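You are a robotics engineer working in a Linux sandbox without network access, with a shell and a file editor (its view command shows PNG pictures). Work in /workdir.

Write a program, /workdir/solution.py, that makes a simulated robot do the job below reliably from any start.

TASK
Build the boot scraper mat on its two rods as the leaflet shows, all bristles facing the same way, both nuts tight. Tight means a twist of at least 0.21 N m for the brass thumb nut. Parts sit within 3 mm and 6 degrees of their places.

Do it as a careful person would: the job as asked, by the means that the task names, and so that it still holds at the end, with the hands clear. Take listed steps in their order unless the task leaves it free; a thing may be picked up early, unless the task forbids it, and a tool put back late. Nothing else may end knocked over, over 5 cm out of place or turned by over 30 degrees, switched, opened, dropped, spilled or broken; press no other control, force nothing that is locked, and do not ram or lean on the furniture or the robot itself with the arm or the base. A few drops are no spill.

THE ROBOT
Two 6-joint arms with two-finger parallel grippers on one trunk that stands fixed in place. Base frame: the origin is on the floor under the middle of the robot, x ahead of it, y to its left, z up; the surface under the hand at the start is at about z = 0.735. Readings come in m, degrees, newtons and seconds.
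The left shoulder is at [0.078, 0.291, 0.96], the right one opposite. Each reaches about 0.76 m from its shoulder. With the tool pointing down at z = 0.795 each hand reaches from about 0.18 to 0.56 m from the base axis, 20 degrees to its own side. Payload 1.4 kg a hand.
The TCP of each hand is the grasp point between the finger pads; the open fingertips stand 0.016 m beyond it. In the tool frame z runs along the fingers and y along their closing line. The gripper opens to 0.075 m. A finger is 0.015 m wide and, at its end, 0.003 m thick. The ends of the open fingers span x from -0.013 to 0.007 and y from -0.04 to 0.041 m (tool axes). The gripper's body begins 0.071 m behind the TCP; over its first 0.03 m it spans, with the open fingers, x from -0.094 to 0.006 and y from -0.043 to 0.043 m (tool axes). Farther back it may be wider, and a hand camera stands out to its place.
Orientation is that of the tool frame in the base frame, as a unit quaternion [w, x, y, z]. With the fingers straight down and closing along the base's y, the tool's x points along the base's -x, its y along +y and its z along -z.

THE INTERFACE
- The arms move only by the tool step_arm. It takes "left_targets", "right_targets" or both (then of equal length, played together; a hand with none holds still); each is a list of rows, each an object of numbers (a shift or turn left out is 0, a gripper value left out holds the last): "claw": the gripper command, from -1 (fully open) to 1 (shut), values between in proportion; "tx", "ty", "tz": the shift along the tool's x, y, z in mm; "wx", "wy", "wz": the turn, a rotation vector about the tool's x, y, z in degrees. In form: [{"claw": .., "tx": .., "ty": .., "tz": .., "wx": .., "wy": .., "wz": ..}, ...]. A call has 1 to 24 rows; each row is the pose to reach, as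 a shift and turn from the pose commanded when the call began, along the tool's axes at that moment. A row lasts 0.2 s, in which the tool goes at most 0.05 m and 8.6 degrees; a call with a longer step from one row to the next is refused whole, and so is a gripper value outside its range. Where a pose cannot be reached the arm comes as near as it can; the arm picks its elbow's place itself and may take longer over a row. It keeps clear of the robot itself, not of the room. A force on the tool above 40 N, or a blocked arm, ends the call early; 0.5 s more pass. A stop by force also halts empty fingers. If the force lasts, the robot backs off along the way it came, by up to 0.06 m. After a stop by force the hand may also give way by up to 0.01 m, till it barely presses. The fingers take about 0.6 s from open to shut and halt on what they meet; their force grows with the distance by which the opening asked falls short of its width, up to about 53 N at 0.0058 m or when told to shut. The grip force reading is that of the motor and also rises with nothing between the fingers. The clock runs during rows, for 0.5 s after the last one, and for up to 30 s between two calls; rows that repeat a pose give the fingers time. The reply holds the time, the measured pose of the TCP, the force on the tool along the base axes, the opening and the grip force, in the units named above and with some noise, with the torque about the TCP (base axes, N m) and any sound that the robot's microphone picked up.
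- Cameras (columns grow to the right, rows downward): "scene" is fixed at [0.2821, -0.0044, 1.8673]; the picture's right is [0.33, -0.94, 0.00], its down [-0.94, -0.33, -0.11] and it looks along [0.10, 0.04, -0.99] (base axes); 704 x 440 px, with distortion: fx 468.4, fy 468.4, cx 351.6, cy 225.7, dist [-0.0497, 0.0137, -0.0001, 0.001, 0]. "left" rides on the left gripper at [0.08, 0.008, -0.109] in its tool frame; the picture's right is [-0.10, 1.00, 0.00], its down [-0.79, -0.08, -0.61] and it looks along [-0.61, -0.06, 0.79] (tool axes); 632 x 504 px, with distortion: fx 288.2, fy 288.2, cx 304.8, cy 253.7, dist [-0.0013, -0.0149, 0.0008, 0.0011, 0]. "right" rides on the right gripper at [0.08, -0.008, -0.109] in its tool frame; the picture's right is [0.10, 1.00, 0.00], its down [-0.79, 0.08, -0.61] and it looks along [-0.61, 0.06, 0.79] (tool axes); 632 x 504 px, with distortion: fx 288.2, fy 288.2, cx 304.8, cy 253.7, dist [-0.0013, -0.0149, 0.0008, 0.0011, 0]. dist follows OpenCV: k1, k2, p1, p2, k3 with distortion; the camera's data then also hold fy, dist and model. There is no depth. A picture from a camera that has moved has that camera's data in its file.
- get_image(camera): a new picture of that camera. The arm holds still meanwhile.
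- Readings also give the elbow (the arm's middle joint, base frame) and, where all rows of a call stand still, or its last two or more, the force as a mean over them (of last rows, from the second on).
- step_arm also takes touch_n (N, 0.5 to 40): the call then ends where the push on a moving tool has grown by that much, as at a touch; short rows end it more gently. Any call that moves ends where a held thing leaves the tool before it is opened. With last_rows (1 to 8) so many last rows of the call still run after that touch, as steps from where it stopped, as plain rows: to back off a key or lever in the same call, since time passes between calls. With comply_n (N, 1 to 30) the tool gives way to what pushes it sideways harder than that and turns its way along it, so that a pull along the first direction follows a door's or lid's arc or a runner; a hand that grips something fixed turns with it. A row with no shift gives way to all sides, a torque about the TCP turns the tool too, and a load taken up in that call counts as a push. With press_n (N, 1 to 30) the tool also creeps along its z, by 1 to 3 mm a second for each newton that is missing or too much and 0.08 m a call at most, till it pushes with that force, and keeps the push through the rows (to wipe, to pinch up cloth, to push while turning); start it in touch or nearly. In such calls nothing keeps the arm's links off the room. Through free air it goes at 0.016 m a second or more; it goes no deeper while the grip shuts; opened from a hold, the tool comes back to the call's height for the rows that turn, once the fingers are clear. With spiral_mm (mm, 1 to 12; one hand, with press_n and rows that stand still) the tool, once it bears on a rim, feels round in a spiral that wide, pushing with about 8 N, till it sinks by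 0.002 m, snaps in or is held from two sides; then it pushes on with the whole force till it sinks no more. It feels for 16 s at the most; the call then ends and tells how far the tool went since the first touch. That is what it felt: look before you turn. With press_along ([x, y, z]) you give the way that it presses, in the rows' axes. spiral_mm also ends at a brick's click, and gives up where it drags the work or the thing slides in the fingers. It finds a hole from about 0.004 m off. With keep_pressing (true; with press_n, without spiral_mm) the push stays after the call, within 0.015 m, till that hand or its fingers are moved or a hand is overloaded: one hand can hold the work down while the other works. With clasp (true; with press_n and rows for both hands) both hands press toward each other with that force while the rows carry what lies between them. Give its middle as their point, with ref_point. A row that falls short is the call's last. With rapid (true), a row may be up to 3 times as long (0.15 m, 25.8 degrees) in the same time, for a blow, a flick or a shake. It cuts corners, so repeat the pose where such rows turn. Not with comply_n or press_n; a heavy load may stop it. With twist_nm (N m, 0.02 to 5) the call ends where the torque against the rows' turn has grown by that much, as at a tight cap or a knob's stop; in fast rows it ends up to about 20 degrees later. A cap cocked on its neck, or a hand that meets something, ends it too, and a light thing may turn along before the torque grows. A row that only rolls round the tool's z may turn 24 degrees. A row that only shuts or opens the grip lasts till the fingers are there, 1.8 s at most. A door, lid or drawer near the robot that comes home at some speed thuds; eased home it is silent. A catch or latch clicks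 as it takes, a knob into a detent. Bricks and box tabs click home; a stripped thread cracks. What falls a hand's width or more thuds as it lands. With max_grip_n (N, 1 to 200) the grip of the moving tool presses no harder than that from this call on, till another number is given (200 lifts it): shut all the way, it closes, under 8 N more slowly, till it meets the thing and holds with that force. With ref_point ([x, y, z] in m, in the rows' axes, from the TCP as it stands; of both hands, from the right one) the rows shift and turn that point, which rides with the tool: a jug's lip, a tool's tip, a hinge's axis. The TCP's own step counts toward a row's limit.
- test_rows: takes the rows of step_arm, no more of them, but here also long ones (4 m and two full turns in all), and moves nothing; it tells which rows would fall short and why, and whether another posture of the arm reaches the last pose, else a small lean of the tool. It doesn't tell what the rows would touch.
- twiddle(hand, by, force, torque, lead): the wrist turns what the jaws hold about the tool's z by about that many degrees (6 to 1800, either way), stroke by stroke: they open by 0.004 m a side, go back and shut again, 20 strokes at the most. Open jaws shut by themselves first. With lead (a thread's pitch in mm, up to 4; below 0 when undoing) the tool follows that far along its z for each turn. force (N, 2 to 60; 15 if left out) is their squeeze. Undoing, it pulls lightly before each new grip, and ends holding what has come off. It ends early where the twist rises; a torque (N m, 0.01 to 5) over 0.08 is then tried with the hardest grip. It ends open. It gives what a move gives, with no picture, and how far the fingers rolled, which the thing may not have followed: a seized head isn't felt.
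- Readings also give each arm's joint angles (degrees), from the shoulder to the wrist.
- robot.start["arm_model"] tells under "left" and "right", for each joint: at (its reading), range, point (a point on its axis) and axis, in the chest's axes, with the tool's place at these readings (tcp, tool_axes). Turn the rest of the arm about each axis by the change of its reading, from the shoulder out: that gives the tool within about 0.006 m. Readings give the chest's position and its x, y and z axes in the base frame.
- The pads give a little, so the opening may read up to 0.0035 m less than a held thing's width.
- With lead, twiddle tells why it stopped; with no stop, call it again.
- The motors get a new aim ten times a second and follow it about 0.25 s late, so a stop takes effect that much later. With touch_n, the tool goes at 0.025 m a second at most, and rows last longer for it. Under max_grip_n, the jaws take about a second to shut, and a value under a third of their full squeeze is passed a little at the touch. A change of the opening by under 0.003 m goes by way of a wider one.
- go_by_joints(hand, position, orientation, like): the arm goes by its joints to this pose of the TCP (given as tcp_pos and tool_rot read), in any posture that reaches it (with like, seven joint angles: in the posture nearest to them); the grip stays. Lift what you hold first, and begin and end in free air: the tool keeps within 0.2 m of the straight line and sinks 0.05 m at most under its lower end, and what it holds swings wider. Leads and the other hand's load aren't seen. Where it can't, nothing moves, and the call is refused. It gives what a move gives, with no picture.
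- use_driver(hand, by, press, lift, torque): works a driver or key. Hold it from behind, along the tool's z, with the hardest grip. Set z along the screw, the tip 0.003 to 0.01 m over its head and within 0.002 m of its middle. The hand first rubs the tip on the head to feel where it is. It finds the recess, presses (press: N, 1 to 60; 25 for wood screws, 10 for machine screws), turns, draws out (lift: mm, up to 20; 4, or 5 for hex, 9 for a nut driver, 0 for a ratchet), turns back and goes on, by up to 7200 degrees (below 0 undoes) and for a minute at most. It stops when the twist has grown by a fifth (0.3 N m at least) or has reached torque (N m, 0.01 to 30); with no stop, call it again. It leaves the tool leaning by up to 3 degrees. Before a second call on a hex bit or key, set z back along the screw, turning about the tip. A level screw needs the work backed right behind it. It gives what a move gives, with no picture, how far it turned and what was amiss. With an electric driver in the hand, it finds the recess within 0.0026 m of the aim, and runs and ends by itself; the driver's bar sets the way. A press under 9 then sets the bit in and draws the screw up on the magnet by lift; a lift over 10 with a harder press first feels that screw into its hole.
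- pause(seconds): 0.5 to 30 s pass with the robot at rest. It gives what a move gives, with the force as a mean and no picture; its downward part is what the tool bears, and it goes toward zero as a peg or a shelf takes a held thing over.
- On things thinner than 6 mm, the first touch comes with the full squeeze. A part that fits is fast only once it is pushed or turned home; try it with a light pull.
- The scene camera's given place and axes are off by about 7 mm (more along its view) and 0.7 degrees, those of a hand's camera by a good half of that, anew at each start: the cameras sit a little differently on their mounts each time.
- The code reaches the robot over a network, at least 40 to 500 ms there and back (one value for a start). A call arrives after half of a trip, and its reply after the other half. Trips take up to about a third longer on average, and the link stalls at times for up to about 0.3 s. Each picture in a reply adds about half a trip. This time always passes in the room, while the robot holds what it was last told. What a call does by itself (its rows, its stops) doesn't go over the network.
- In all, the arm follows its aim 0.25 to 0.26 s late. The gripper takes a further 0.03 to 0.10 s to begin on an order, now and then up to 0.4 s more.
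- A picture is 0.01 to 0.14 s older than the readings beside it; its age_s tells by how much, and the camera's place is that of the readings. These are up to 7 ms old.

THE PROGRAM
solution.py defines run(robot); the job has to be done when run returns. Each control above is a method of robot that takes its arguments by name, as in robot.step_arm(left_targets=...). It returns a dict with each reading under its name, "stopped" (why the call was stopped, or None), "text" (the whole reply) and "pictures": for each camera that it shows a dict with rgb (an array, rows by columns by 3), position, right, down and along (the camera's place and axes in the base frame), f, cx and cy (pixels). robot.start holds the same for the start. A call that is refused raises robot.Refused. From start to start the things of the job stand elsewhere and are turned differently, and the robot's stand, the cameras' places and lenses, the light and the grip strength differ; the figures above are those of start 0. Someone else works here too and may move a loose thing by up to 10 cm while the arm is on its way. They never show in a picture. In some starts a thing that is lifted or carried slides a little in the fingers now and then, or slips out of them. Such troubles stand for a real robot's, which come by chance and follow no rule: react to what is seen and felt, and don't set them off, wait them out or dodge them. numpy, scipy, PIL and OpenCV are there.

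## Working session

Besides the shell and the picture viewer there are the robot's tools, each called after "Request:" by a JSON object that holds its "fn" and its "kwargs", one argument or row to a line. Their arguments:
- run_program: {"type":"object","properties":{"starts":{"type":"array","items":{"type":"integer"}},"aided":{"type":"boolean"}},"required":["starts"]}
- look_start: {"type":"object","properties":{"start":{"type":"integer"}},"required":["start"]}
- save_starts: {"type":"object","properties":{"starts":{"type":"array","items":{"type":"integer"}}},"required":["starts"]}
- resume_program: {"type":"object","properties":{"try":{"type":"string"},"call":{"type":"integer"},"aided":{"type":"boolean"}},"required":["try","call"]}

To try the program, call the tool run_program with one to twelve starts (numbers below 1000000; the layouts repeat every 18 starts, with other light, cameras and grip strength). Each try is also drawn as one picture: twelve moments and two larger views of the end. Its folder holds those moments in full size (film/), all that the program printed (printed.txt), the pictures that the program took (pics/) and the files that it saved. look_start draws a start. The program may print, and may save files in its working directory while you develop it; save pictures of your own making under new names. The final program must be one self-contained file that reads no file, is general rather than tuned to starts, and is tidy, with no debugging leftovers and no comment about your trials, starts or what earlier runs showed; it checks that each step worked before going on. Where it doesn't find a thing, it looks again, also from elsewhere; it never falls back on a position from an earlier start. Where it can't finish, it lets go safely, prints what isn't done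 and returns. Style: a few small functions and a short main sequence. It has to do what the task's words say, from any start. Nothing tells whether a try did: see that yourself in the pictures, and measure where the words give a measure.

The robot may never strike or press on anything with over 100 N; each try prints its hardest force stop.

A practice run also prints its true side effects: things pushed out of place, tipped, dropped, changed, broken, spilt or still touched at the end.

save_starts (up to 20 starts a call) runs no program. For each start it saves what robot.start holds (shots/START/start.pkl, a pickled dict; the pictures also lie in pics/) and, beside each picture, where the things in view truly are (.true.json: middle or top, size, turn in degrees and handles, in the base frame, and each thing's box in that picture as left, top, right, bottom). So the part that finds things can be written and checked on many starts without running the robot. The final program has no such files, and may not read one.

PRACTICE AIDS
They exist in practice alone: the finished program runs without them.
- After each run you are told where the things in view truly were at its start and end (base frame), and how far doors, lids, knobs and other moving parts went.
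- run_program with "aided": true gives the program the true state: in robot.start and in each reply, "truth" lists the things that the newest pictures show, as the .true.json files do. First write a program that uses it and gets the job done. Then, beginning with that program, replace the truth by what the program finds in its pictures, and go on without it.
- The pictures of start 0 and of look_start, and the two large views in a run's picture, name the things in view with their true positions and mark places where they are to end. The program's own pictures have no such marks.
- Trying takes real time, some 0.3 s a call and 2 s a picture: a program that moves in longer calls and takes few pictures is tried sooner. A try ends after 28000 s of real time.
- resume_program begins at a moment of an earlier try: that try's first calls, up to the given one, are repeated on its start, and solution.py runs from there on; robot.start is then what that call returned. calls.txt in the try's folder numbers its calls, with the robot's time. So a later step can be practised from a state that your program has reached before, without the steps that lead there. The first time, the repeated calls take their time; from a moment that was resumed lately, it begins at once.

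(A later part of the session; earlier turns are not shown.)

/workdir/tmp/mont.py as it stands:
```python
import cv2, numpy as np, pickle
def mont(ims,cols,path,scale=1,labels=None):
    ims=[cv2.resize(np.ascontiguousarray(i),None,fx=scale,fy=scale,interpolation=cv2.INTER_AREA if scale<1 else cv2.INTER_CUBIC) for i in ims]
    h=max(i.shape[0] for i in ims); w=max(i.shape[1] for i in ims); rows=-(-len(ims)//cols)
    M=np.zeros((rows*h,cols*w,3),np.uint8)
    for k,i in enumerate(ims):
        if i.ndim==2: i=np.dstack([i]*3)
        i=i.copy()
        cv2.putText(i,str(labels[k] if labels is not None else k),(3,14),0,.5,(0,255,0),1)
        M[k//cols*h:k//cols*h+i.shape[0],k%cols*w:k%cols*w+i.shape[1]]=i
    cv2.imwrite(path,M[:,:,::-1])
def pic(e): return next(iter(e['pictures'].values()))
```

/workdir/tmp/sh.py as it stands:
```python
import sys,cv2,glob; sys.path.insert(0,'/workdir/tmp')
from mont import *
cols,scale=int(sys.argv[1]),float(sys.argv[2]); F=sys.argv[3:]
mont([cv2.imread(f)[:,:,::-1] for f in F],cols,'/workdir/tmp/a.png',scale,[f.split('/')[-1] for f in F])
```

View /workdir/tmp/a.png

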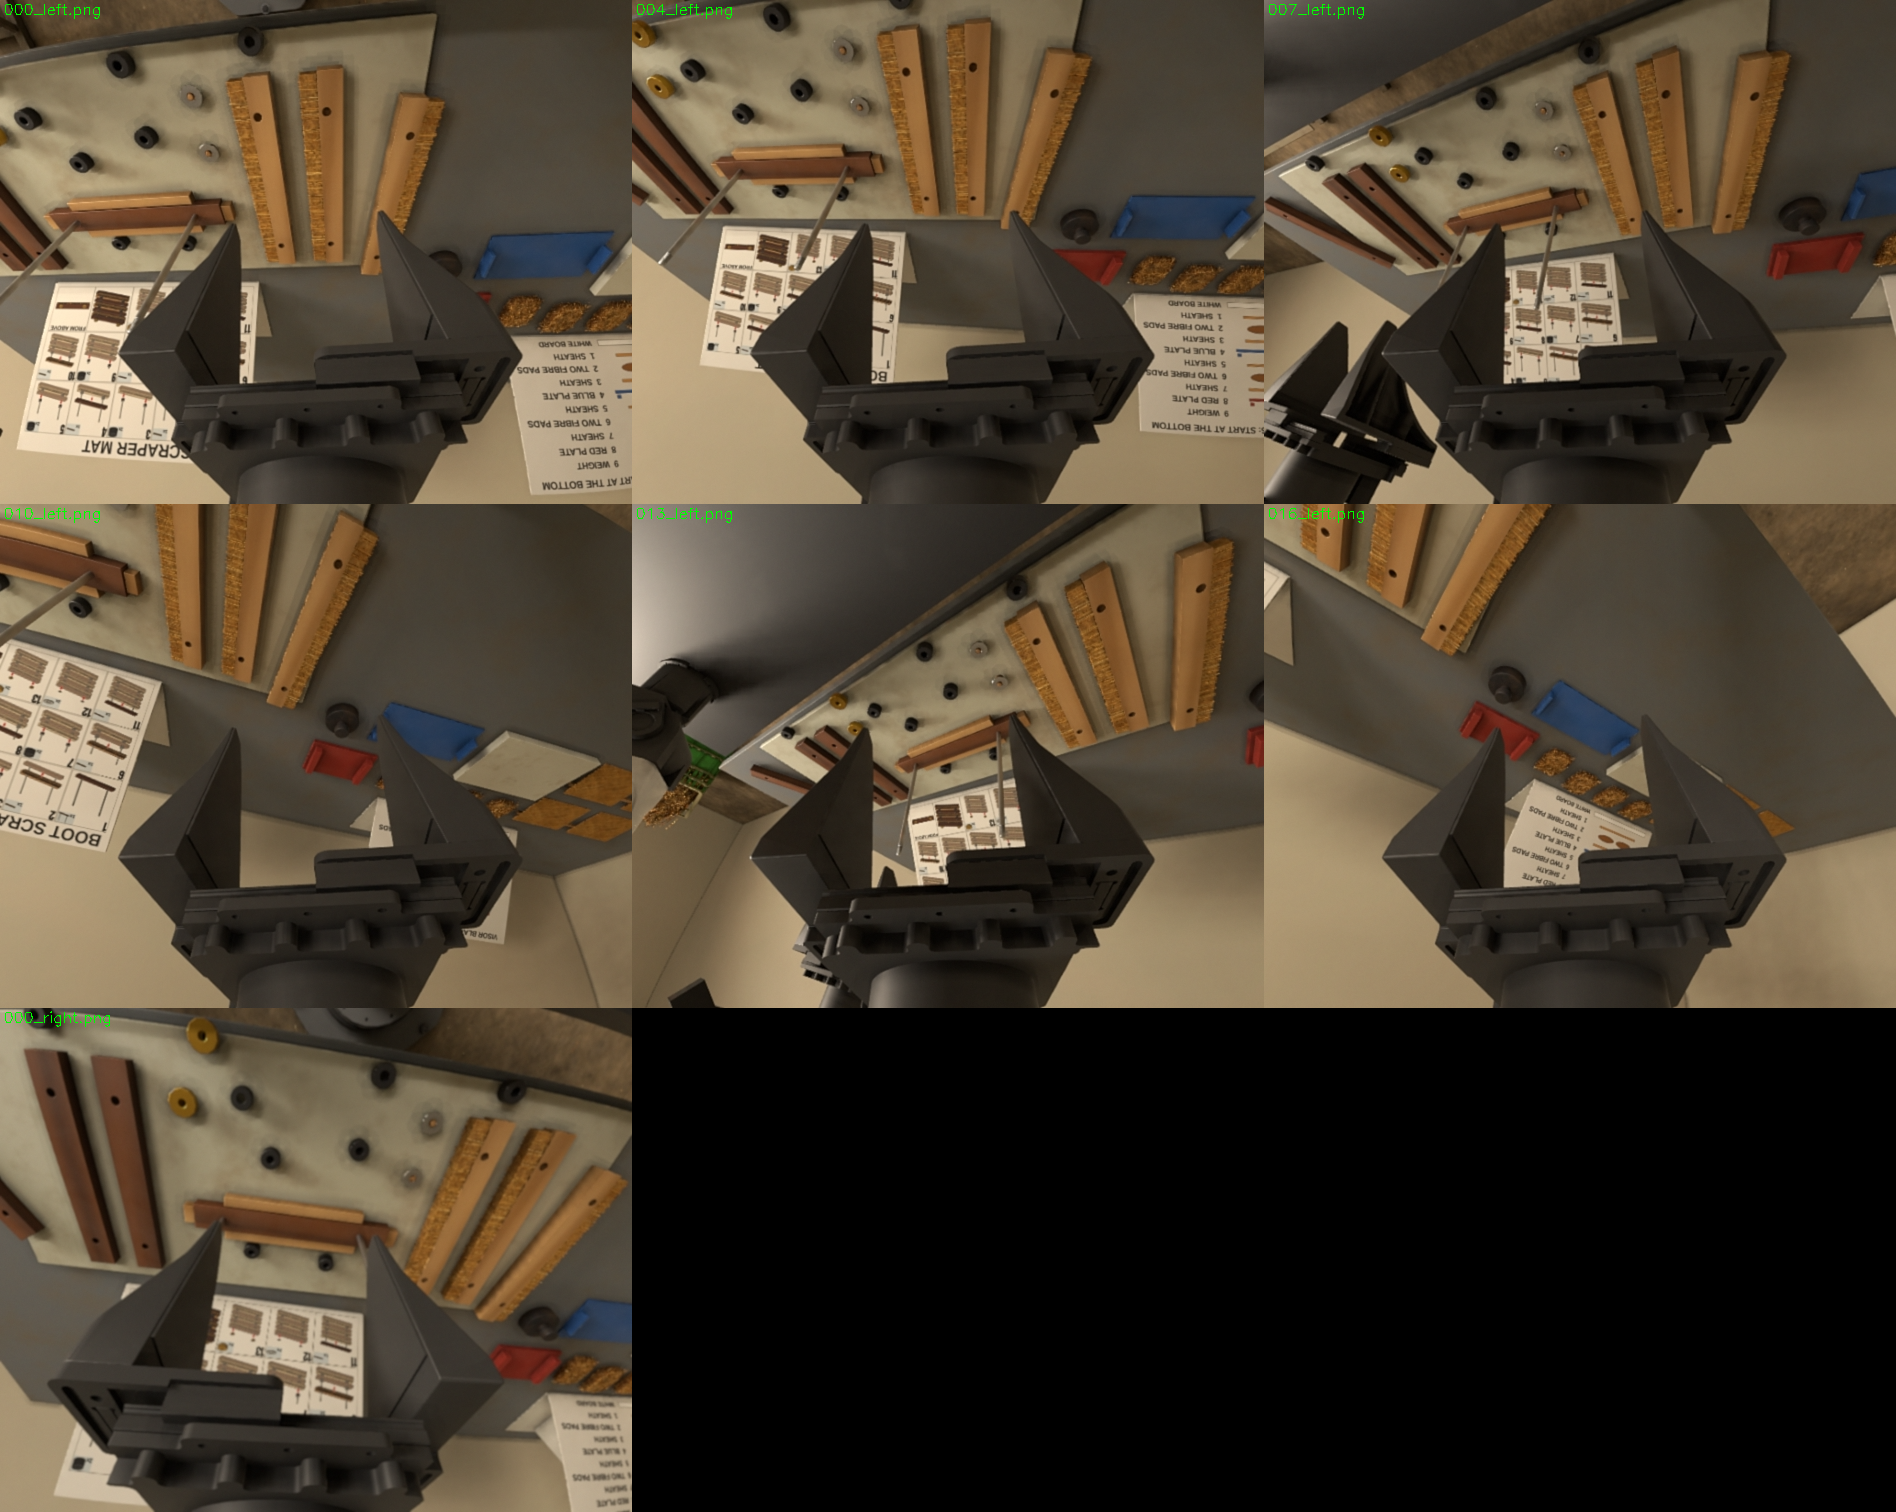

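```bash
cd /workdir && cat runs/021_start62/printed.txt | head -20; grep -n "FAILED\|CHECKPOINT" runs/021_start62/debug.txt | tail -12; tail -n 30 runs/021_start62/debug.txt | cut -c1-330
```

```text
64 160 a nut is not where it was
101 249 a nut slipped out of the right hand
416 796 the spacer is not seen in the hand
763 1394 a slat slipped out of the right hand
985 1741 a washer slipped out of the right hand
1014 1797 no washer is seen
1040 1854 no washer is seen
1067 1919 no washer is seen
1093 1987 no washer is seen
1121 2055 no washer is seen
1148 2130 no washer is seen
1162 2169 the left arm was stopped: a row fell short
numpy/linalg/_linalg.py:2431: RuntimeWarning: invalid value encountered in det
  r = _umath_linalg.det(a, signature=signature)
Traceback (most recent call last):
  File "solution.py", line 2056, in run
1525:[753 1370s c259] CHECKPOINT 753 before slat [0.    0.184]
1543:[763 1394s c260] FAILED a slat slipped out of the right hand
1823:[892 1613s c317] CHECKPOINT 892 before washer [0.095 0.202]
2009:[975 1719s c335] CHECKPOINT 975 before washer [-0.095  0.202]
2026:[985 1741s c336] FAILED a washer slipped out of the right hand
2075:[1014 1797s c352] FAILED no washer is seen
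2122:[1040 1854s c370] FAILED no washer is seen
2171:[1067 1919s c389] FAILED no washer is seen
2219:[1093 1987s c407] FAILED no washer is seen
2267:[1121 2055s c428] FAILED no washer is seen
2313:[1148 2130s c446] FAILED no washer is seen
2329:[1162 2169s c450] FAILED the left arm was stopped: a row fell short
[1148 2130s c441] washer 0.0 0.05 0.0 0.02 [48. 12. 34.  0.] [ -55. -570.  -12.    0.    0.    0.]
[1148 2130s c441] washer 0.03 0.51 0.14 0.09 [48. 31.  8.  0.] [-189.2  409.3  -12.     0.     0.     0. ]
[1148 2130s c442] washer 0.0 0.15 0.0 0.04 [48.  0.  0.  0.] [-167.5 -525.   -12.     0.    -0.     0. ]
[1148 2130s c442] washer 0.01 0.29 0.08 0.06 [48. 48. 30. 45.] [195.2 632.  -12.2   0.   -0.   -0. ]
[1148 2130s c443] washer 0.07 0.46 0.24 0.21 [48. 48. 48. 41.] [  27.6 -606.8  -11.9    0.1    0.     0. ]
[1148 2130s c444] washer 0.02 0.44 0.11 0.1 [48. 43. 48. 48.] [182.1 503.4 -12.   -0.   -0.    0. ]
[1148 2130s c444] washer 0.0 0.14 0.06 0.04 [48.  0.  0.  0.] [-201.7  463.9  -11.9   -0.     0.    -0. ]
[1148 2130s c445] washer 0.01 0.28 0.08 0.04 [48. 48.  0.  0.] [-201.9  573.8  -11.8    0.     0.     0. ]
[1148 2130s c445] washer 0.01 0.28 0.09 0.05 [48. 48.  0.  0.] [-202.4  501.9  -11.9    0.     0.     0. ]
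[1148 2130s c446] washer 0.01 0.17 0.09 0.08 [48. 48. 25.  0.] [-103.2 -506.7  -11.9    0.    -0.    -0. ]
[1148 2130s c446] washer 0.0 0.03 0.0 0.02 [48. 48.  0.  0.] [ -75.  -527.5  -12.     0.     0.     0. ]
[1148 2130s c446] stock [('bristle bar', 0), ('slat', 0), ('spacer', 0), ('nut', 2), ('washer', 0)]
[1148 2130s c446] FAILED no washer is seen
[1149 2144s c446]    send r 15  err [ 2.6 -1.5  2.6] F [0.3, 0.0, 0.1] M [-0.01, 0.0, 0.03] w 0.0001 
[1150 2148s c446]    send l 15  err [3.6 5.5 0.1] F [-1.0, -0.6, -1.5] M [0.01, -0.01, 0.0] w 0.0395 
[1151 2148s c447] fix left 0.68 0.53 [410.] [-1.8 -1.3 -1.7 -0.   0.3 -0.1] sd [0.2 0.2 0.3 0.  0.1 0. ]
[1152 2152s c447]    send l 16  err [11.6  4.5  4.6] F [0.9, -0.2, 0.2] M [-0.04, -0.02, -0.01] w 0.0395 
[1153 2152s c448] fix left 0.7 0.68 [54.] [-2.3 -0.4 -1.8 -0.   0.3 -0. ] sd [0.3 0.3 0.6 0.1 0.1 0.1]
[1154 2156s c448]    send l 13  err [ 6.1  5.7 -7. ] F [-0.8, -0.1, -0.8] M [0.01, -0.02, -0.02] w 0.0395 
[1155 2156s c448] fix left 0.62 0.65 [191.] [-1.6 -1.3 -0.8 -0.   0.1 -0.2] sd [0.3 0.2 0.4 0.1 0.1 0.1]
[1156 2159s c448]    send l 7  err [6.4 5.4 2.9] F [-1.2, 1.4, -2.2] M [-0.01, -0.03, 0.04] w 0.0395 
[1157 2159s c449] fix left 0.65 0.66 [353.] [-1.3 -0.7 -1.6 -0.   0.2 -0. ] sd [0.2 0.2 0.3 0.  0.1 0.1]
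[1158 2164s c449]    send l 15  err [11.4  5.4 10.4] F [-1.0, -1.1, 0.3] M [-0.01, -0.03, -0.03] w 0.0395 
[1159 2164s c449] fix left 0.98 0.87 [45.] [-1.6  1.8 -2.9  0.2  0.3  0.1] sd [0.6 0.2 0.7 0.1 0.1 0.1]
[1160 2167s c450]    send l 9  err [16.4  5.  11.7] F [1.2, 0.6, 0.1] M [-0.02, -0.05, -0.05] w 0.0395 
[1161 2167s c450] fix left 0.5 0.59 [17.] [ 0.4  1.6 -1.1  0.2 -0.1  0. ] sd [1.9 0.5 1.2 0.1 0.2 0.2]
[1161 2167s c450]    show v163_1161_fix.jpg
[1162 2169s c450]    send l 16  err [348.1  61.5 -86.1] F [0.8, 0.1, -0.1] M [0.02, -0.08, 0.04] w 0.0395  left hand out of reach, approached as far as the arm can: row 1 (row 1: joint 4 at its end (1 is at the shoulder); short by 0.025 m and 5.0 degrees)
[1162 2169s c450] FAILED the left arm was stopped: a row fell short
[1163 2169s c450] anchor left [-0.03   nan   nan   nan  0.09  0.05] None
```

```bash
cd /workdir && awk '/^\[(12[4-9]|13[0-9]|14[0-2]) /' runs/021_start70/debug.txt | cut -c1-330; echo ......; awk '/^\[(65[2-9]|66[0-4]) /' runs/021_start70/debug.txt | cut -c1-230; echo ......; awk '/^\[(85[2-9]|86[0-3]) /' runs/021_start70/debug.txt | cut -c1-230
```

```text
[124 272s c50] fix left 0.67 0.67 [260.] [-0.8 -2.4  1.3 -0.2  0.1 -0. ] sd [0.2 0.2 0.7 0.1 0.1 0.1]
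[124 272s c50] rods 0.0 [0.] [0. 0. 0. 0. 0. 0.]
[124 272s c51] held bristle bar 0.35 [0.59 0.91] 0.74 [21. 83.] [ 1.5 -4.1  2.4 -0.1 -0.8  2.8] sd [0.6 0.6 0.4 0.2 0.7 0.1] tilt [-0.8  0.4]
[124 272s c51]    show v011_124_held.jpg
[124 272s c51] offset 6.3 [ 0.3 -3.4 18.9 -0.4 -0.8  3.1]
[125 275s c51]    send r 3  err [-0.5 -1.  -2.3] F [-0.9, -0.9, 0.0] M [-0.01, -0.02, -0.02] w 0.0215  stops so far: 1, the hardest at 40 N
[125 275s c51]    settle [0.7 0.7 1.1] [ 0.11 -0.12 -0.01  0.12 -0.03  0.25]
[126 276s c51]    send r 1  err [-1.3  0.7 -1.6] F [-0.8, -0.6, -0.8] M [0.03, 0.04, 0.0] w 0.0215  stops so far: 1, the hardest at 40 N
[126 276s c51]    settle [0.8 0.6 0.1] [-0.11 -0.08 -0.04  0.37  0.08  0.25]
[127 276s c51] fix right 0.57 0.75 [149.] [ 1.2  1.3  0.6  0.1 -0.   0.1] sd [0.3 0.3 0.5 0.1 0.1 0.1]
[127 276s c51]    show v012_127_fix.jpg
[127 276s c51] rods 0.7 [9.] [ 0.   0.  -0.1  0.  -0.  -0. ]
[128 276s c52] fix left 0.72 0.65 [200.] [-0.2 -0.8  0.9 -0.1 -0.  -0. ] sd [0.2 0.2 0.6 0.1 0.1 0.1]
[128 276s c52] rods 0.0 [0.] [0. 0. 0. 0. 0. 0.]
[128 276s c52] held bristle bar 0.39 [0.52 0.91] 0.68 [22. 83.] [-0.9  0.2 -0.3  0.1  0.2  0.2] sd [0.5 0.5 0.5 0.2 0.7 0.1] tilt [ 0.2 -0.2]
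[128 276s c52]    show v013_128_held.jpg
[128 276s c52] offset 0.7 [-0.2 -0.3 -0.3  0.2  0.2  0.2]
[129 279s c52]    send r 4  err [-1.5  1.2  1.4] F [0.6, -0.2, 0.2] M [0.02, 0.01, -0.05] w 0.0215  stops so far: 1, the hardest at 40 N
[129 279s c52] entered [ -0.2   0.5 -10.1  -0.6   0.7   0.4]
[130 280s c52]    send r 6  err [-1.7  1.1 -1.6] F [-1.8, -0.3, 0.8] M [0.03, 0.02, -0.04] w 0.0215  stops so far: 1, the hardest at 40 N
[131 280s c52] fix right 0.55 0.78 [142.] [ 1.5  1.2  0.1  0.1  0.  -0.1] sd [0.3 0.2 0.4 0.1 0.1 0.1]
[131 280s c52]    show v014_131_fix.jpg
[131 280s c52] rods 0.0 [0.] [0. 0. 0. 0. 0. 0.]
[132 280s c53] fix left 0.75 0.64 [185.] [-0.1 -0.8  0.7 -0.1 -0.  -0. ] sd [0.2 0.2 0.6 0.1 0.1 0.1]
[132 280s c53] rods 0.0 [0.] [0. 0. 0. 0. 0. 0.]
[132 280s c53] held bristle bar 0.41 [0.55 0.91] 0.67 [22. 82.] [ 0.2 -0.5  0.3  0.1  0.1  0.1] sd [0.5 0.5 0.5 0.2 0.8 0.1] tilt [-0.2 -0.4]
[132 280s c53]    show v015_132_held.jpg
[132 280s c53] dipped [  0.1   0.2 -15.4   0.4  -0.2   0.1]
[133 283s c53]    send r 1  err [-1.6  1.5 -0.2] F [-0.9, -0.2, 1.5] M [-0.01, 0.02, 0.03] w 0.0296  stops so far: 1, the hardest at 40 N
[133 283s c53] lowered 0.18 [  0.1   0.6 183.9   0.6  -0.3  -0.1]
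[134 284s c53]    send r 1 {'max_grip_n': 200} err [-1.6  1.6 -0.1] F [-0.8, 0.1, 1.0] M [0.02, 0.01, 0.01] w 0.0296  stops so far: 1, the hardest at 40 N
[135 285s c53]    send r 5  err [ 2.3  2.1 -6.1] F [0.7, 0.0, -0.3] M [-0.02, 0.0, -0.03] w 0.0296  stops so far: 1, the hardest at 40 N
[135 285s c56] watch right 120 196 2.07 [-0.04 -0.15  0.13] [  34.   21.   38.    8.    9. -100.]
[136 293s c56]    send r 18  err [ 74.8  84.6 129.4] F [-9.0, -5.4, 4.7] M [1.36, -0.22, -0.65] w 0.0284 stopped in row 18 (right hand): the arm was blocked; the commanded pose is now the measured one stops so far: 2, the hardest at 40 N stopped in row 18 (right hand): the arm was blocked; the commanded pose is now the measured 
[136 293s c56] FAILED the right arm was stopped: stopped in row 18 (right hand): the arm was blocked; the commanded pose is now the measured one
[136 293s c58] watch right 120 226 1.91 [-0.02 -0.17  0.13] [ 27.  24.  55. -45.  23. -97.]
[137 293s c58] anchor right [ 0.03 -0.09 -0.09  0.14  0.33  0.67] None
[138 297s c58]    send r 7  err [23.8 68.8 93.4] F [-2.6, -1.2, 0.9] M [0.07, 0.0, -0.01] w 0.0288 stopped in row 3 (right hand): the held thing left the tool; the commanded pose is now the measured one stops so far: 2, the hardest at 40 N stopped in row 3 (right hand): the held thing left the tool; the commanded pose is now the
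[138 297s c58] FAILED the right arm was stopped: stopped in row 3 (right hand): the held thing left the tool; the commanded pose is now the measured one
[138 297s c61] watch right 120 63 2.09 [-0.03 -0.21  0.09] [ 15.  20.  37.   8.  42. -90.]
[139 297s c61] anchor right [-0.02  0.03 -0.1   0.2   0.34  0.02] None
[140 304s c61]    send r 11  err [-0.7  0.3  1.4] F [-0.9, -0.7, -0.2] M [-0.01, -0.04, 0.0] w 0.0284  stops so far: 2, the hardest at 40 N
[141 304s c61] fix right 0.77 0.61 [221.] [ 3.2 -1.2 -0.9  0.1  0.6  0.2] sd [0.1 0.6 0.3 0.1 0.  0. ]
[141 304s c61] seated bristle bar 0.23 0.36 0.34 [92.] [-0.2  0.3  2.8 -1.9  0.   0. ]
[141 304s c62]    show v016_141_seated.jpg
[141 304s c64] watch left 120 15 2.32 [-0.07  0.02  0.22] [-30.  63. -55.  65. -22. -48.]
[142 313s c64]    send l 24  err [ 0.7 -2.8 10. ] F [2.4, -0.9, 0.2] M [-0.03, 0.0, 0.01] w 0.0713  stops so far: 2, the hardest at 40 N
......
[652 1235s c238]    send l 1  err [4.7 1.1 3.1] F [0.6, 0.3, -0.5] M [-0.01, 0.01, 0.02] w 0.0637  stops so far: 2, the hardest at 40 N
[652 1235s c238]    settle [3.1 0.4 1.9] [-0.11  0.05 -0.66  0.2  -0.12 -0.01]
[653 1236s c238]    send l 1  err [ 5.1 -1.3  4. ] F [0.7, -0.1, -0.1] M [-0.01, -0.02, 0.0] w 0.0637  stops so far: 2, the hardest at 40 N
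[653 1236s c238]    settle [1.6 0.8 1.8] [ 0.03  0.02 -0.52  0.29  0.03  0.03]
[654 1237s c238]    send l 1  err [5.5 1.  5.6] F [0.1, -0.6, -0.5] M [0.01, 0.0, 0.0] w 0.0637  stops so far: 2, the hardest at 40 N
[654 1237s c238]    settle [2.2 0.8 1.8] [-0.23  0.03 -0.54  0.28  0.16 -0.11]
[655 1238s c238]    send l 1  err [ 5.8 -1.3  5.6] F [0.9, 0.3, 0.0] M [-0.02, 0.01, 0.01] w 0.0637  stops so far: 2, the hardest at 40 N
[655 1238s c238]    settle [2.2 1.2 2. ] [-0.07  0.09 -0.71  0.51 -0.41  0.02]
[655 1238s c238] at grasp [-2.1 -1.3 -1.   0.4 -0.2  0.1] dz 1.0
[656 1240s c238]    send l 1 {'max_grip_n': 200} err [ 5.7 -0.4  5.3] F [2.0, -0.3, 0.5] M [-0.02, 0.08, 0.0] w 0.0453  stops so far: 2, the hardest at 40 N
[656 1240s c238] closed bristle bar 0.0453 56.1
[657 1242s c238]    send l 9  err [ 2.1 -0.8 -8.9] F [-0.7, -0.4, -1.3] M [0.03, -0.1, 0.01] w 0.0453  stops so far: 2, the hardest at 40 N
[657 1242s c238] meeting left [  -5.    60.    19.7 -126.9  127.1   -0.1] 0 [-8.8  1.9 11.  73.7 61.9 61.9] 22 [  8.9 291.7 158.1  -1.3  -5.2   6.4]
[658 1246s c238]    send r 16  err [ 4.3 -1.6  1.6] F [1.1, -0.9, 0.4] M [-0.02, -0.01, -0.01] w 0.0395  stops so far: 2, the hardest at 40 N
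[659 1251s c238]    send l 20  err [ 1.4  3.6 -5. ] F [0.4, 0.0, -1.7] M [0.06, 0.01, 0.01] w 0.0453  stops so far: 2, the hardest at 40 N
[660 1252s c238]    send r 1  err [ 3.1 -0.6  1. ] F [0.6, 0.0, 0.4] M [0.04, -0.02, -0.02] w 0.0545  stops so far: 2, the hardest at 40 N
[660 1252s c243] FAILED no free way for the right arm
[660 1252s c243] meeting left [  -5.    60.    19.7 -126.9  127.1   -0.1] 0 [-8.8  1.9 11.  73.7 61.9 61.9] 36 [-25.7 252.1 157.3 -14.9   6.2  21.6]
[661 1259s c243]    send l 6  err [ 3.6  3.6 -3.2] F [0.3, 0.9, -1.4] M [0.13, -0.01, -0.02] w 0.0453  stops so far: 2, the hardest at 40 N
[662 1260s c243]    send r 1  err [ 3.  -0.5  0.9] F [0.4, -0.7, -0.4] M [0.01, 0.01, -0.02] w 0.0545  stops so far: 2, the hardest at 40 N
[663 1266s c244]    send r 24  err [ -0.5  -0.5 -10.7] F [-0.7, 0.1, -0.5] M [0.03, -0.05, 0.0] w 0.0545  stops so far: 2, the hardest at 40 N
[664 1272s c244]    send r 24  err [1.7 1.2 6.5] F [-0.2, 0.2, 0.6] M [0.0, 0.02, 0.02] w 0.0545  stops so far: 2, the hardest at 40 N
......
[852 1580s c307] fix right 0.58 0.7 [158.] [ 0.3 -1.2 -0.4 -0.1  0.  -0.1] sd [0.3 0.3 0.2 0.1 0.1 0.1]
[852 1580s c307]    show v124_852_fix.jpg
[852 1580s c307] seated washer 0.88 0.63 0.54 [39.] [ 0.5 -0.1  0.7 -0.4  0.7 -0. ]
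[852 1580s c307]    show v125_852_seated.jpg
[853 1582s c307]    send l 1  err [-0.5  1.5  5.9] F [-0.6, 0.6, 0.4] M [0.03, 0.01, 0.02] w 0.0252  stops so far: 2, the hardest at 40 N
[853 1582s c307] CHECKPOINT 853 before nut [0.095 0.204]
[853 1582s c307] pick right nut 7.9 [-117.     7.7    0.     0.     0.    31.8] tool z [ 0.66 -0.1  -0.74] 0.0475
[854 1583s c307]    send r 1  err [ 0.1  1.2 -4.3] F [0.7, -0.1, 0.6] M [0.0, 0.01, -0.01] w 0.048  stops so far: 2, the hardest at 40 N
[855 1587s c307]    send l 19  err [4.8 2.  2.5] F [0.3, -0.3, 0.6] M [0.0, -0.03, 0.06] w 0.0252  stops so far: 2, the hardest at 40 N
[856 1591s c308]    send r 16  err [3.5 3.  4. ] F [-0.6, -0.8, 0.0] M [0.02, -0.02, 0.04] w 0.048  stops so far: 2, the hardest at 40 N
[857 1593s c308]    send r 6  err [2.1 1.6 4.2] F [0.5, -0.9, 0.6] M [-0.02, 0.03, 0.0] w 0.048  stops so far: 2, the hardest at 40 N
[857 1593s c308]    settle [0.1 0.4 0.3] [ 0.02 -0.01 -0.06  0.15 -0.18  0.03]
[858 1593s c308] lying nut 0.72 0.79 0.7 [65.6] [-1.9  2.8  2.  -0.2 -0.4 -0. ]
[858 1593s c308]    show v126_858_lying.jpg
[859 1595s c308]    send r 6  err [2.3 1.5 3.9] F [-0.3, -0.3, 0.0] M [0.01, -0.01, -0.02] w 0.048  stops so far: 2, the hardest at 40 N
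[859 1595s c308]    settle [0.  0.8 0.2] [-0.17 -0.1  -0.05  0.27  0.28 -0.33]
[859 1595s c308] at grasp [ 0.4 -0.8  0.7  0.   0.3 -0.3] dz -0.8
[860 1597s c308]    send r 1 {'max_grip_n': 200} err [2.2 1.8 3.8] F [-0.3, 0.5, 1.5] M [0.0, 0.05, 0.02] w 0.0285  stops so far: 2, the hardest at 40 N
[860 1597s c308] closed nut 0.0285 56.0
[861 1599s c308]    send r 9  err [-1.2 -3.  -7.6] F [0.7, -0.4, -0.9] M [0.06, 0.0, 0.03] w 0.0  stops so far: 2, the hardest at 40 N
[861 1599s c308] FAILED a nut slipped out of the right hand
[862 1600s c308]    send r 14  err [ 36.1  -7.2 -75.2] F [0.1, -0.4, -0.3] M [-0.01, 0.03, -0.01] w 0.0 stopped in row 1 (right hand): the held thing left the tool; the commanded pose is now the measured one stops so far: 2, the h
[863 1600s c308] anchor right [-0.04 -0.01 -0.01 -0.    0.01 -0.04] None
```

```bash
cd /workdir && grep -n "stops so far: 1" runs/021_start70/debug.txt | head -1 | cut -c1-500; awk '/^\[(10[5-9]|11[0-9]|12[0-3]) /' runs/021_start70/debug.txt | cut -c1-300;  awk '/^\[(14[2-9]|15[0-5]) /' runs/021_start70/debug.txt | cut -c1-180; python3 tmp/sh.py 2 0.75 runs/021_start70/v011_124_held.jpg runs/021_start70/v015_132_held.jpg runs/021_start70/v016_141_seated.jpg runs/021_start70/v017*
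```

```text
176:[96 212s c42]    send l 1 {'max_grip_n': 200} err [-2.6  0.   5.5] F [0.1, -0.7, 0.2] M [0.0, 0.01, 0.0] w 0.0416 stopped in row 1 (left hand): the force on the tool passed its limit at 40 N (the readings are from after the stop); the commanded pose is now the measured one stops so far: 1, the hardest at 40 N stopped in row 1 (left hand): the force on the tool passed its limit at 40 N (the readings are from after the stop); the commanded pose is now the measured one
[105 229s c43]    send l 1 {'max_grip_n': 200} err [ 2.4 -2.   4.9] F [-0.1, -0.6, 2.1] M [0.05, 0.05, 0.0] w 0.0449  stops so far: 1, the hardest at 40 N
[105 229s c43] closed bristle bar 0.0449 55.7
[106 231s c43]    send l 9  err [ -2.9   1.1 -12.7] F [0.0, 0.0, -1.6] M [0.0, -0.07, -0.02] w 0.0449  stops so far: 1, the hardest at 40 N
[106 231s c43] meeting left [ -5.  -56.6  19.1 119.3 119.2 -15.4] 0 [ -8.6   2.8  11.  -61.5  80.2 -80.2] 40 [-149.   196.7   94.1  -15.1   31.8   76.1]
[107 234s c43]    send l 8  err [ 0.8  2.2 -5.5] F [2.3, 0.1, -1.1] M [0.0, -0.06, -0.02] w 0.0449  stops so far: 1, the hardest at 40 N
[108 235s c43]    send r 1  err [ 1.9  0.3 -1.1] F [0.6, 0.0, -0.1] M [0.02, -0.03, -0.03] w 0.0549  stops so far: 1, the hardest at 40 N
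[109 240s c43]    send r 24  err [-1.1 -2.6 -0.9] F [-0.4, 0.2, -0.5] M [0.02, 0.0, 0.0] w 0.0549  stops so far: 1, the hardest at 40 N
[110 242s c43]    send r 6  err [-1.5 -1.  -0. ] F [-0.8, -0.5, 0.0] M [0.01, 0.02, -0.02] w 0.0549  stops so far: 1, the hardest at 40 N
[110 242s c43]    settle [0.8 1.9 1.3] [ 0.24  0.08 -0.14 -0.27 -0.19 -0.11]
[111 242s c44] fix left 0.87 0.78 [235.] [-0.  -0.8 -1.3  0.   0.1 -0.1] sd [0.2 0.4 0.1 0.  0.1 0.1]
[111 242s c44] rods 0.73 [69.] [-0.  -0.1 -0.1  0.  -0.  -0. ]
[112 242s c44] fix right 0.77 0.42 [12.] [-1.7  1.7 -0.6  0.3  0.1  0.3] sd [0.6 1.7 1.4 0.2 0.2 0.2]
[112 242s c44] rods 0.0 [0.] [0. 0. 0. 0. 0. 0.]
[112 242s c44] held bristle bar 0.34 [0.76 0.65] 0.7 [59. 38.] [-0.7  1.8  3.6  1.1  1.7 -0.2] sd [0.6 1.1 0.5 0.2 1.  0.1] tilt [14.5 28.2]
[112 242s c44]    show v010_112_held.jpg
[113 246s c44]    send r 10  err [-0.7  0.6  2.8] F [-0.3, -2.1, 1.1] M [-0.02, -0.03, -0.01] w 0.0549  stops so far: 1, the hardest at 40 N
[113 246s c44] at side [ 0.4 -1.2  0.6  0.5 -0.1 -0. ]
[114 248s c44]    send r 1 {'max_grip_n': 200} err [-1.2  1.4  3.4] F [-0.4, -1.0, -0.5] M [0.24, -0.15, 0.05] w 0.0215  stops so far: 1, the hardest at 40 N
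[114 248s c44] closed bristle bar 0.0215 56.2
[115 249s c44]    send l 1 {'max_grip_n': 200} err [-0.6  2.1 -5.4] F [0.5, -0.5, -0.5] M [0.01, -0.01, 0.0] w 0.0713  stops so far: 1, the hardest at 40 N
[116 251s c44]    send l 7  err [-1.8  0.1 -6.7] F [0.0, -0.5, -0.6] M [0.03, -0.03, -0.02] w 0.0713  stops so far: 1, the hardest at 40 N
[117 259s c47]    send r 24  err [ -4.8   0.4 -13.3] F [-0.7, -2.2, -1.1] M [-0.01, 0.02, -0.01] w 0.0215  stops so far: 1, the hardest at 40 N
[118 262s c47]    send r 11  err [ 1.   0.9 -0. ] F [-0.1, -0.3, 0.1] M [-0.02, 0.01, 0.0] w 0.0215  stops so far: 1, the hardest at 40 N
[118 262s c47]    settle [1.7 0.4 6.4] [ 0.15  0.68  0.52 -1.25  0.1  -0.7 ]
[119 262s c47]    send r 1  err [ -2.2   0.4 -12.7] F [1.0, 0.3, -1.8] M [-0.01, 0.03, -0.01] w 0.0215  stops so far: 1, the hardest at 40 N
[119 262s c47]    settle [1.2 1.3 8.2] [-0.    0.56  0.47  0.   -0.16  0.2 ]
[120 263s c47]    send r 1  err [ -1.4  -0.8 -11.7] F [0.4, -0.1, -1.4] M [0.01, 0.04, 0.01] w 0.0215  stops so far: 1, the hardest at 40 N
[120 263s c47]    settle [0.9 1.5 3.9] [ 0.06  0.58 -0.09 -0.53  0.19 -0.69]
[121 263s c49] watch left 120 510 2.26 [0.06 0.14 0.22] [-34.  32. -52.  72. -17.  95.]
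[122 272s c49]    send l 24  err [-0.1  0.7  4.3] F [-1.7, 0.7, -2.0] M [-0.02, -0.04, 0.0] w 0.0713  stops so far: 1, the hardest at 40 N
[123 272s c50] fix right 0.8 0.75 [149.] [0.3 4.2 0.7 0.8 1.3 0.4] sd [0.3 0.2 0.5 0.1 0.1 0.1]
[123 272s c50] rods 0.72 [24.] [ 0.2  0.1 -0.3  0.  -0.   0. ]
[142 313s c64]    send l 24  err [ 0.7 -2.8 10. ] F [2.4, -0.9, 0.2] M [-0.03, 0.0, 0.01] w 0.0713  stops so far: 2, the hardest at 40 N
[143 314s c64]    send l 2  err [-0.1 -3.   9.4] F [-2.9, 1.9, 0.6] M [-0.02, -0.03, -0.02] w 0.0713  stops so far: 2, the hardest at 40 N
[144 314s c64] fix left 0.7 0.7 [232.] [ 2.5 -3.2 -0.7 -0.3  0.1  0. ] sd [0.1 0.1 0.1 0.  0.1 0.1]
[144 314s c73] seated bristle bar 0.78 0.74 0.72 [85.] [ 0.3  0.4 13.   2.7  0.3 -0.3]
[144 314s c73]    show v017_144_seated.jpg
[144 314s c78] watch right 120 247 2.72 [-0.16  0.12  0.06] [ 55.  41.   7.  37. -57. 107.]
[145 334s c78]    send r 24  err [-2.5 -4.9 -2.7] F [-0.5, -0.8, -0.7] M [-0.03, 0.02, 0.0] w 0.0284  stops so far: 2, the hardest at 40 N
[146 339s c78]    send r 24  err [-1.9  1.4 -4.5] F [0.6, 0.4, -0.4] M [-0.01, 0.04, 0.01] w 0.0284  stops so far: 2, the hardest at 40 N
[147 342s c78]    send r 13  err [ 0.  -0.1  2. ] F [-0.7, -1.0, 0.6] M [0.0, -0.01, 0.02] w 0.0284  stops so far: 2, the hardest at 40 N
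[148 342s c79] fix right 0.77 0.77 [199.] [ 0.1  2.8 -0.3  0.8  0.2 -0.2] sd [0.4 0.2 0.1 0.1 0.1 0.1]
[148 342s c86] seated bristle bar 0.39 0.61 0.59 [96.] [ 0.   0.5 13.6  3.5  1.9  0. ]
[148 342s c86]    show v018_148_seated.jpg
[149 352s c86]    send r 1 {'max_grip_n': 20} err [-0.2 -0.3  1.9] F [0.5, -1.1, 0.0] M [0.02, -0.01, 0.02] w 0.0  stops so far: 2, the hardest at 40 N
[150 358s c86]    send l 24  err [ 2.7 -1.2  2.8] F [-0.5, 0.6, 0.8] M [-0.01, -0.03, 0.02] w 0.0713  stops so far: 2, the hardest at 40 N
[151 359s c86]    send l 3  err [ 2.4 -0.9  2.1] F [0.8, 0.2, 0.5] M [0.0, 0.01, 0.04] w 0.0713  stops so far: 2, the hardest at 40 N
[152 365s c87]    send r 20  err [ 0.6 -2.7 -4.1] F [-0.7, -0.4, -0.2] M [0.0, 0.01, 0.01] w 0.0  stops so far: 2, the hardest at 40 N
[153 368s c87]    send r 10 {'touch_n': 12} err [12.3  9.2 22.8] F [-0.2, 0.2, 2.3] M [0.04, -0.02, 0.0] w 0.0  stops so far: 2, the hardest at 40 N
[154 368s c87]    send r 1 {'max_grip_n': 200} err [12.3  9.2 22.8] F [-0.5, -0.1, 3.2] M [0.04, 0.05, 0.03] w 0.0  stops so far: 2, the hardest at 40 N
[155 371s c87]    send r 9  err [ 1.6  2.  -2.4] F [0.9, 1.5, -0.6] M [0.08, -0.01, -0.02] w 0.0  stops so far: 2, the hardest at 40 N
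[155 371s c89] watch right 120 5 2.41 [-0.11  0.    0.26] [ 28.  35. -20.  53.   5.  49.]
```

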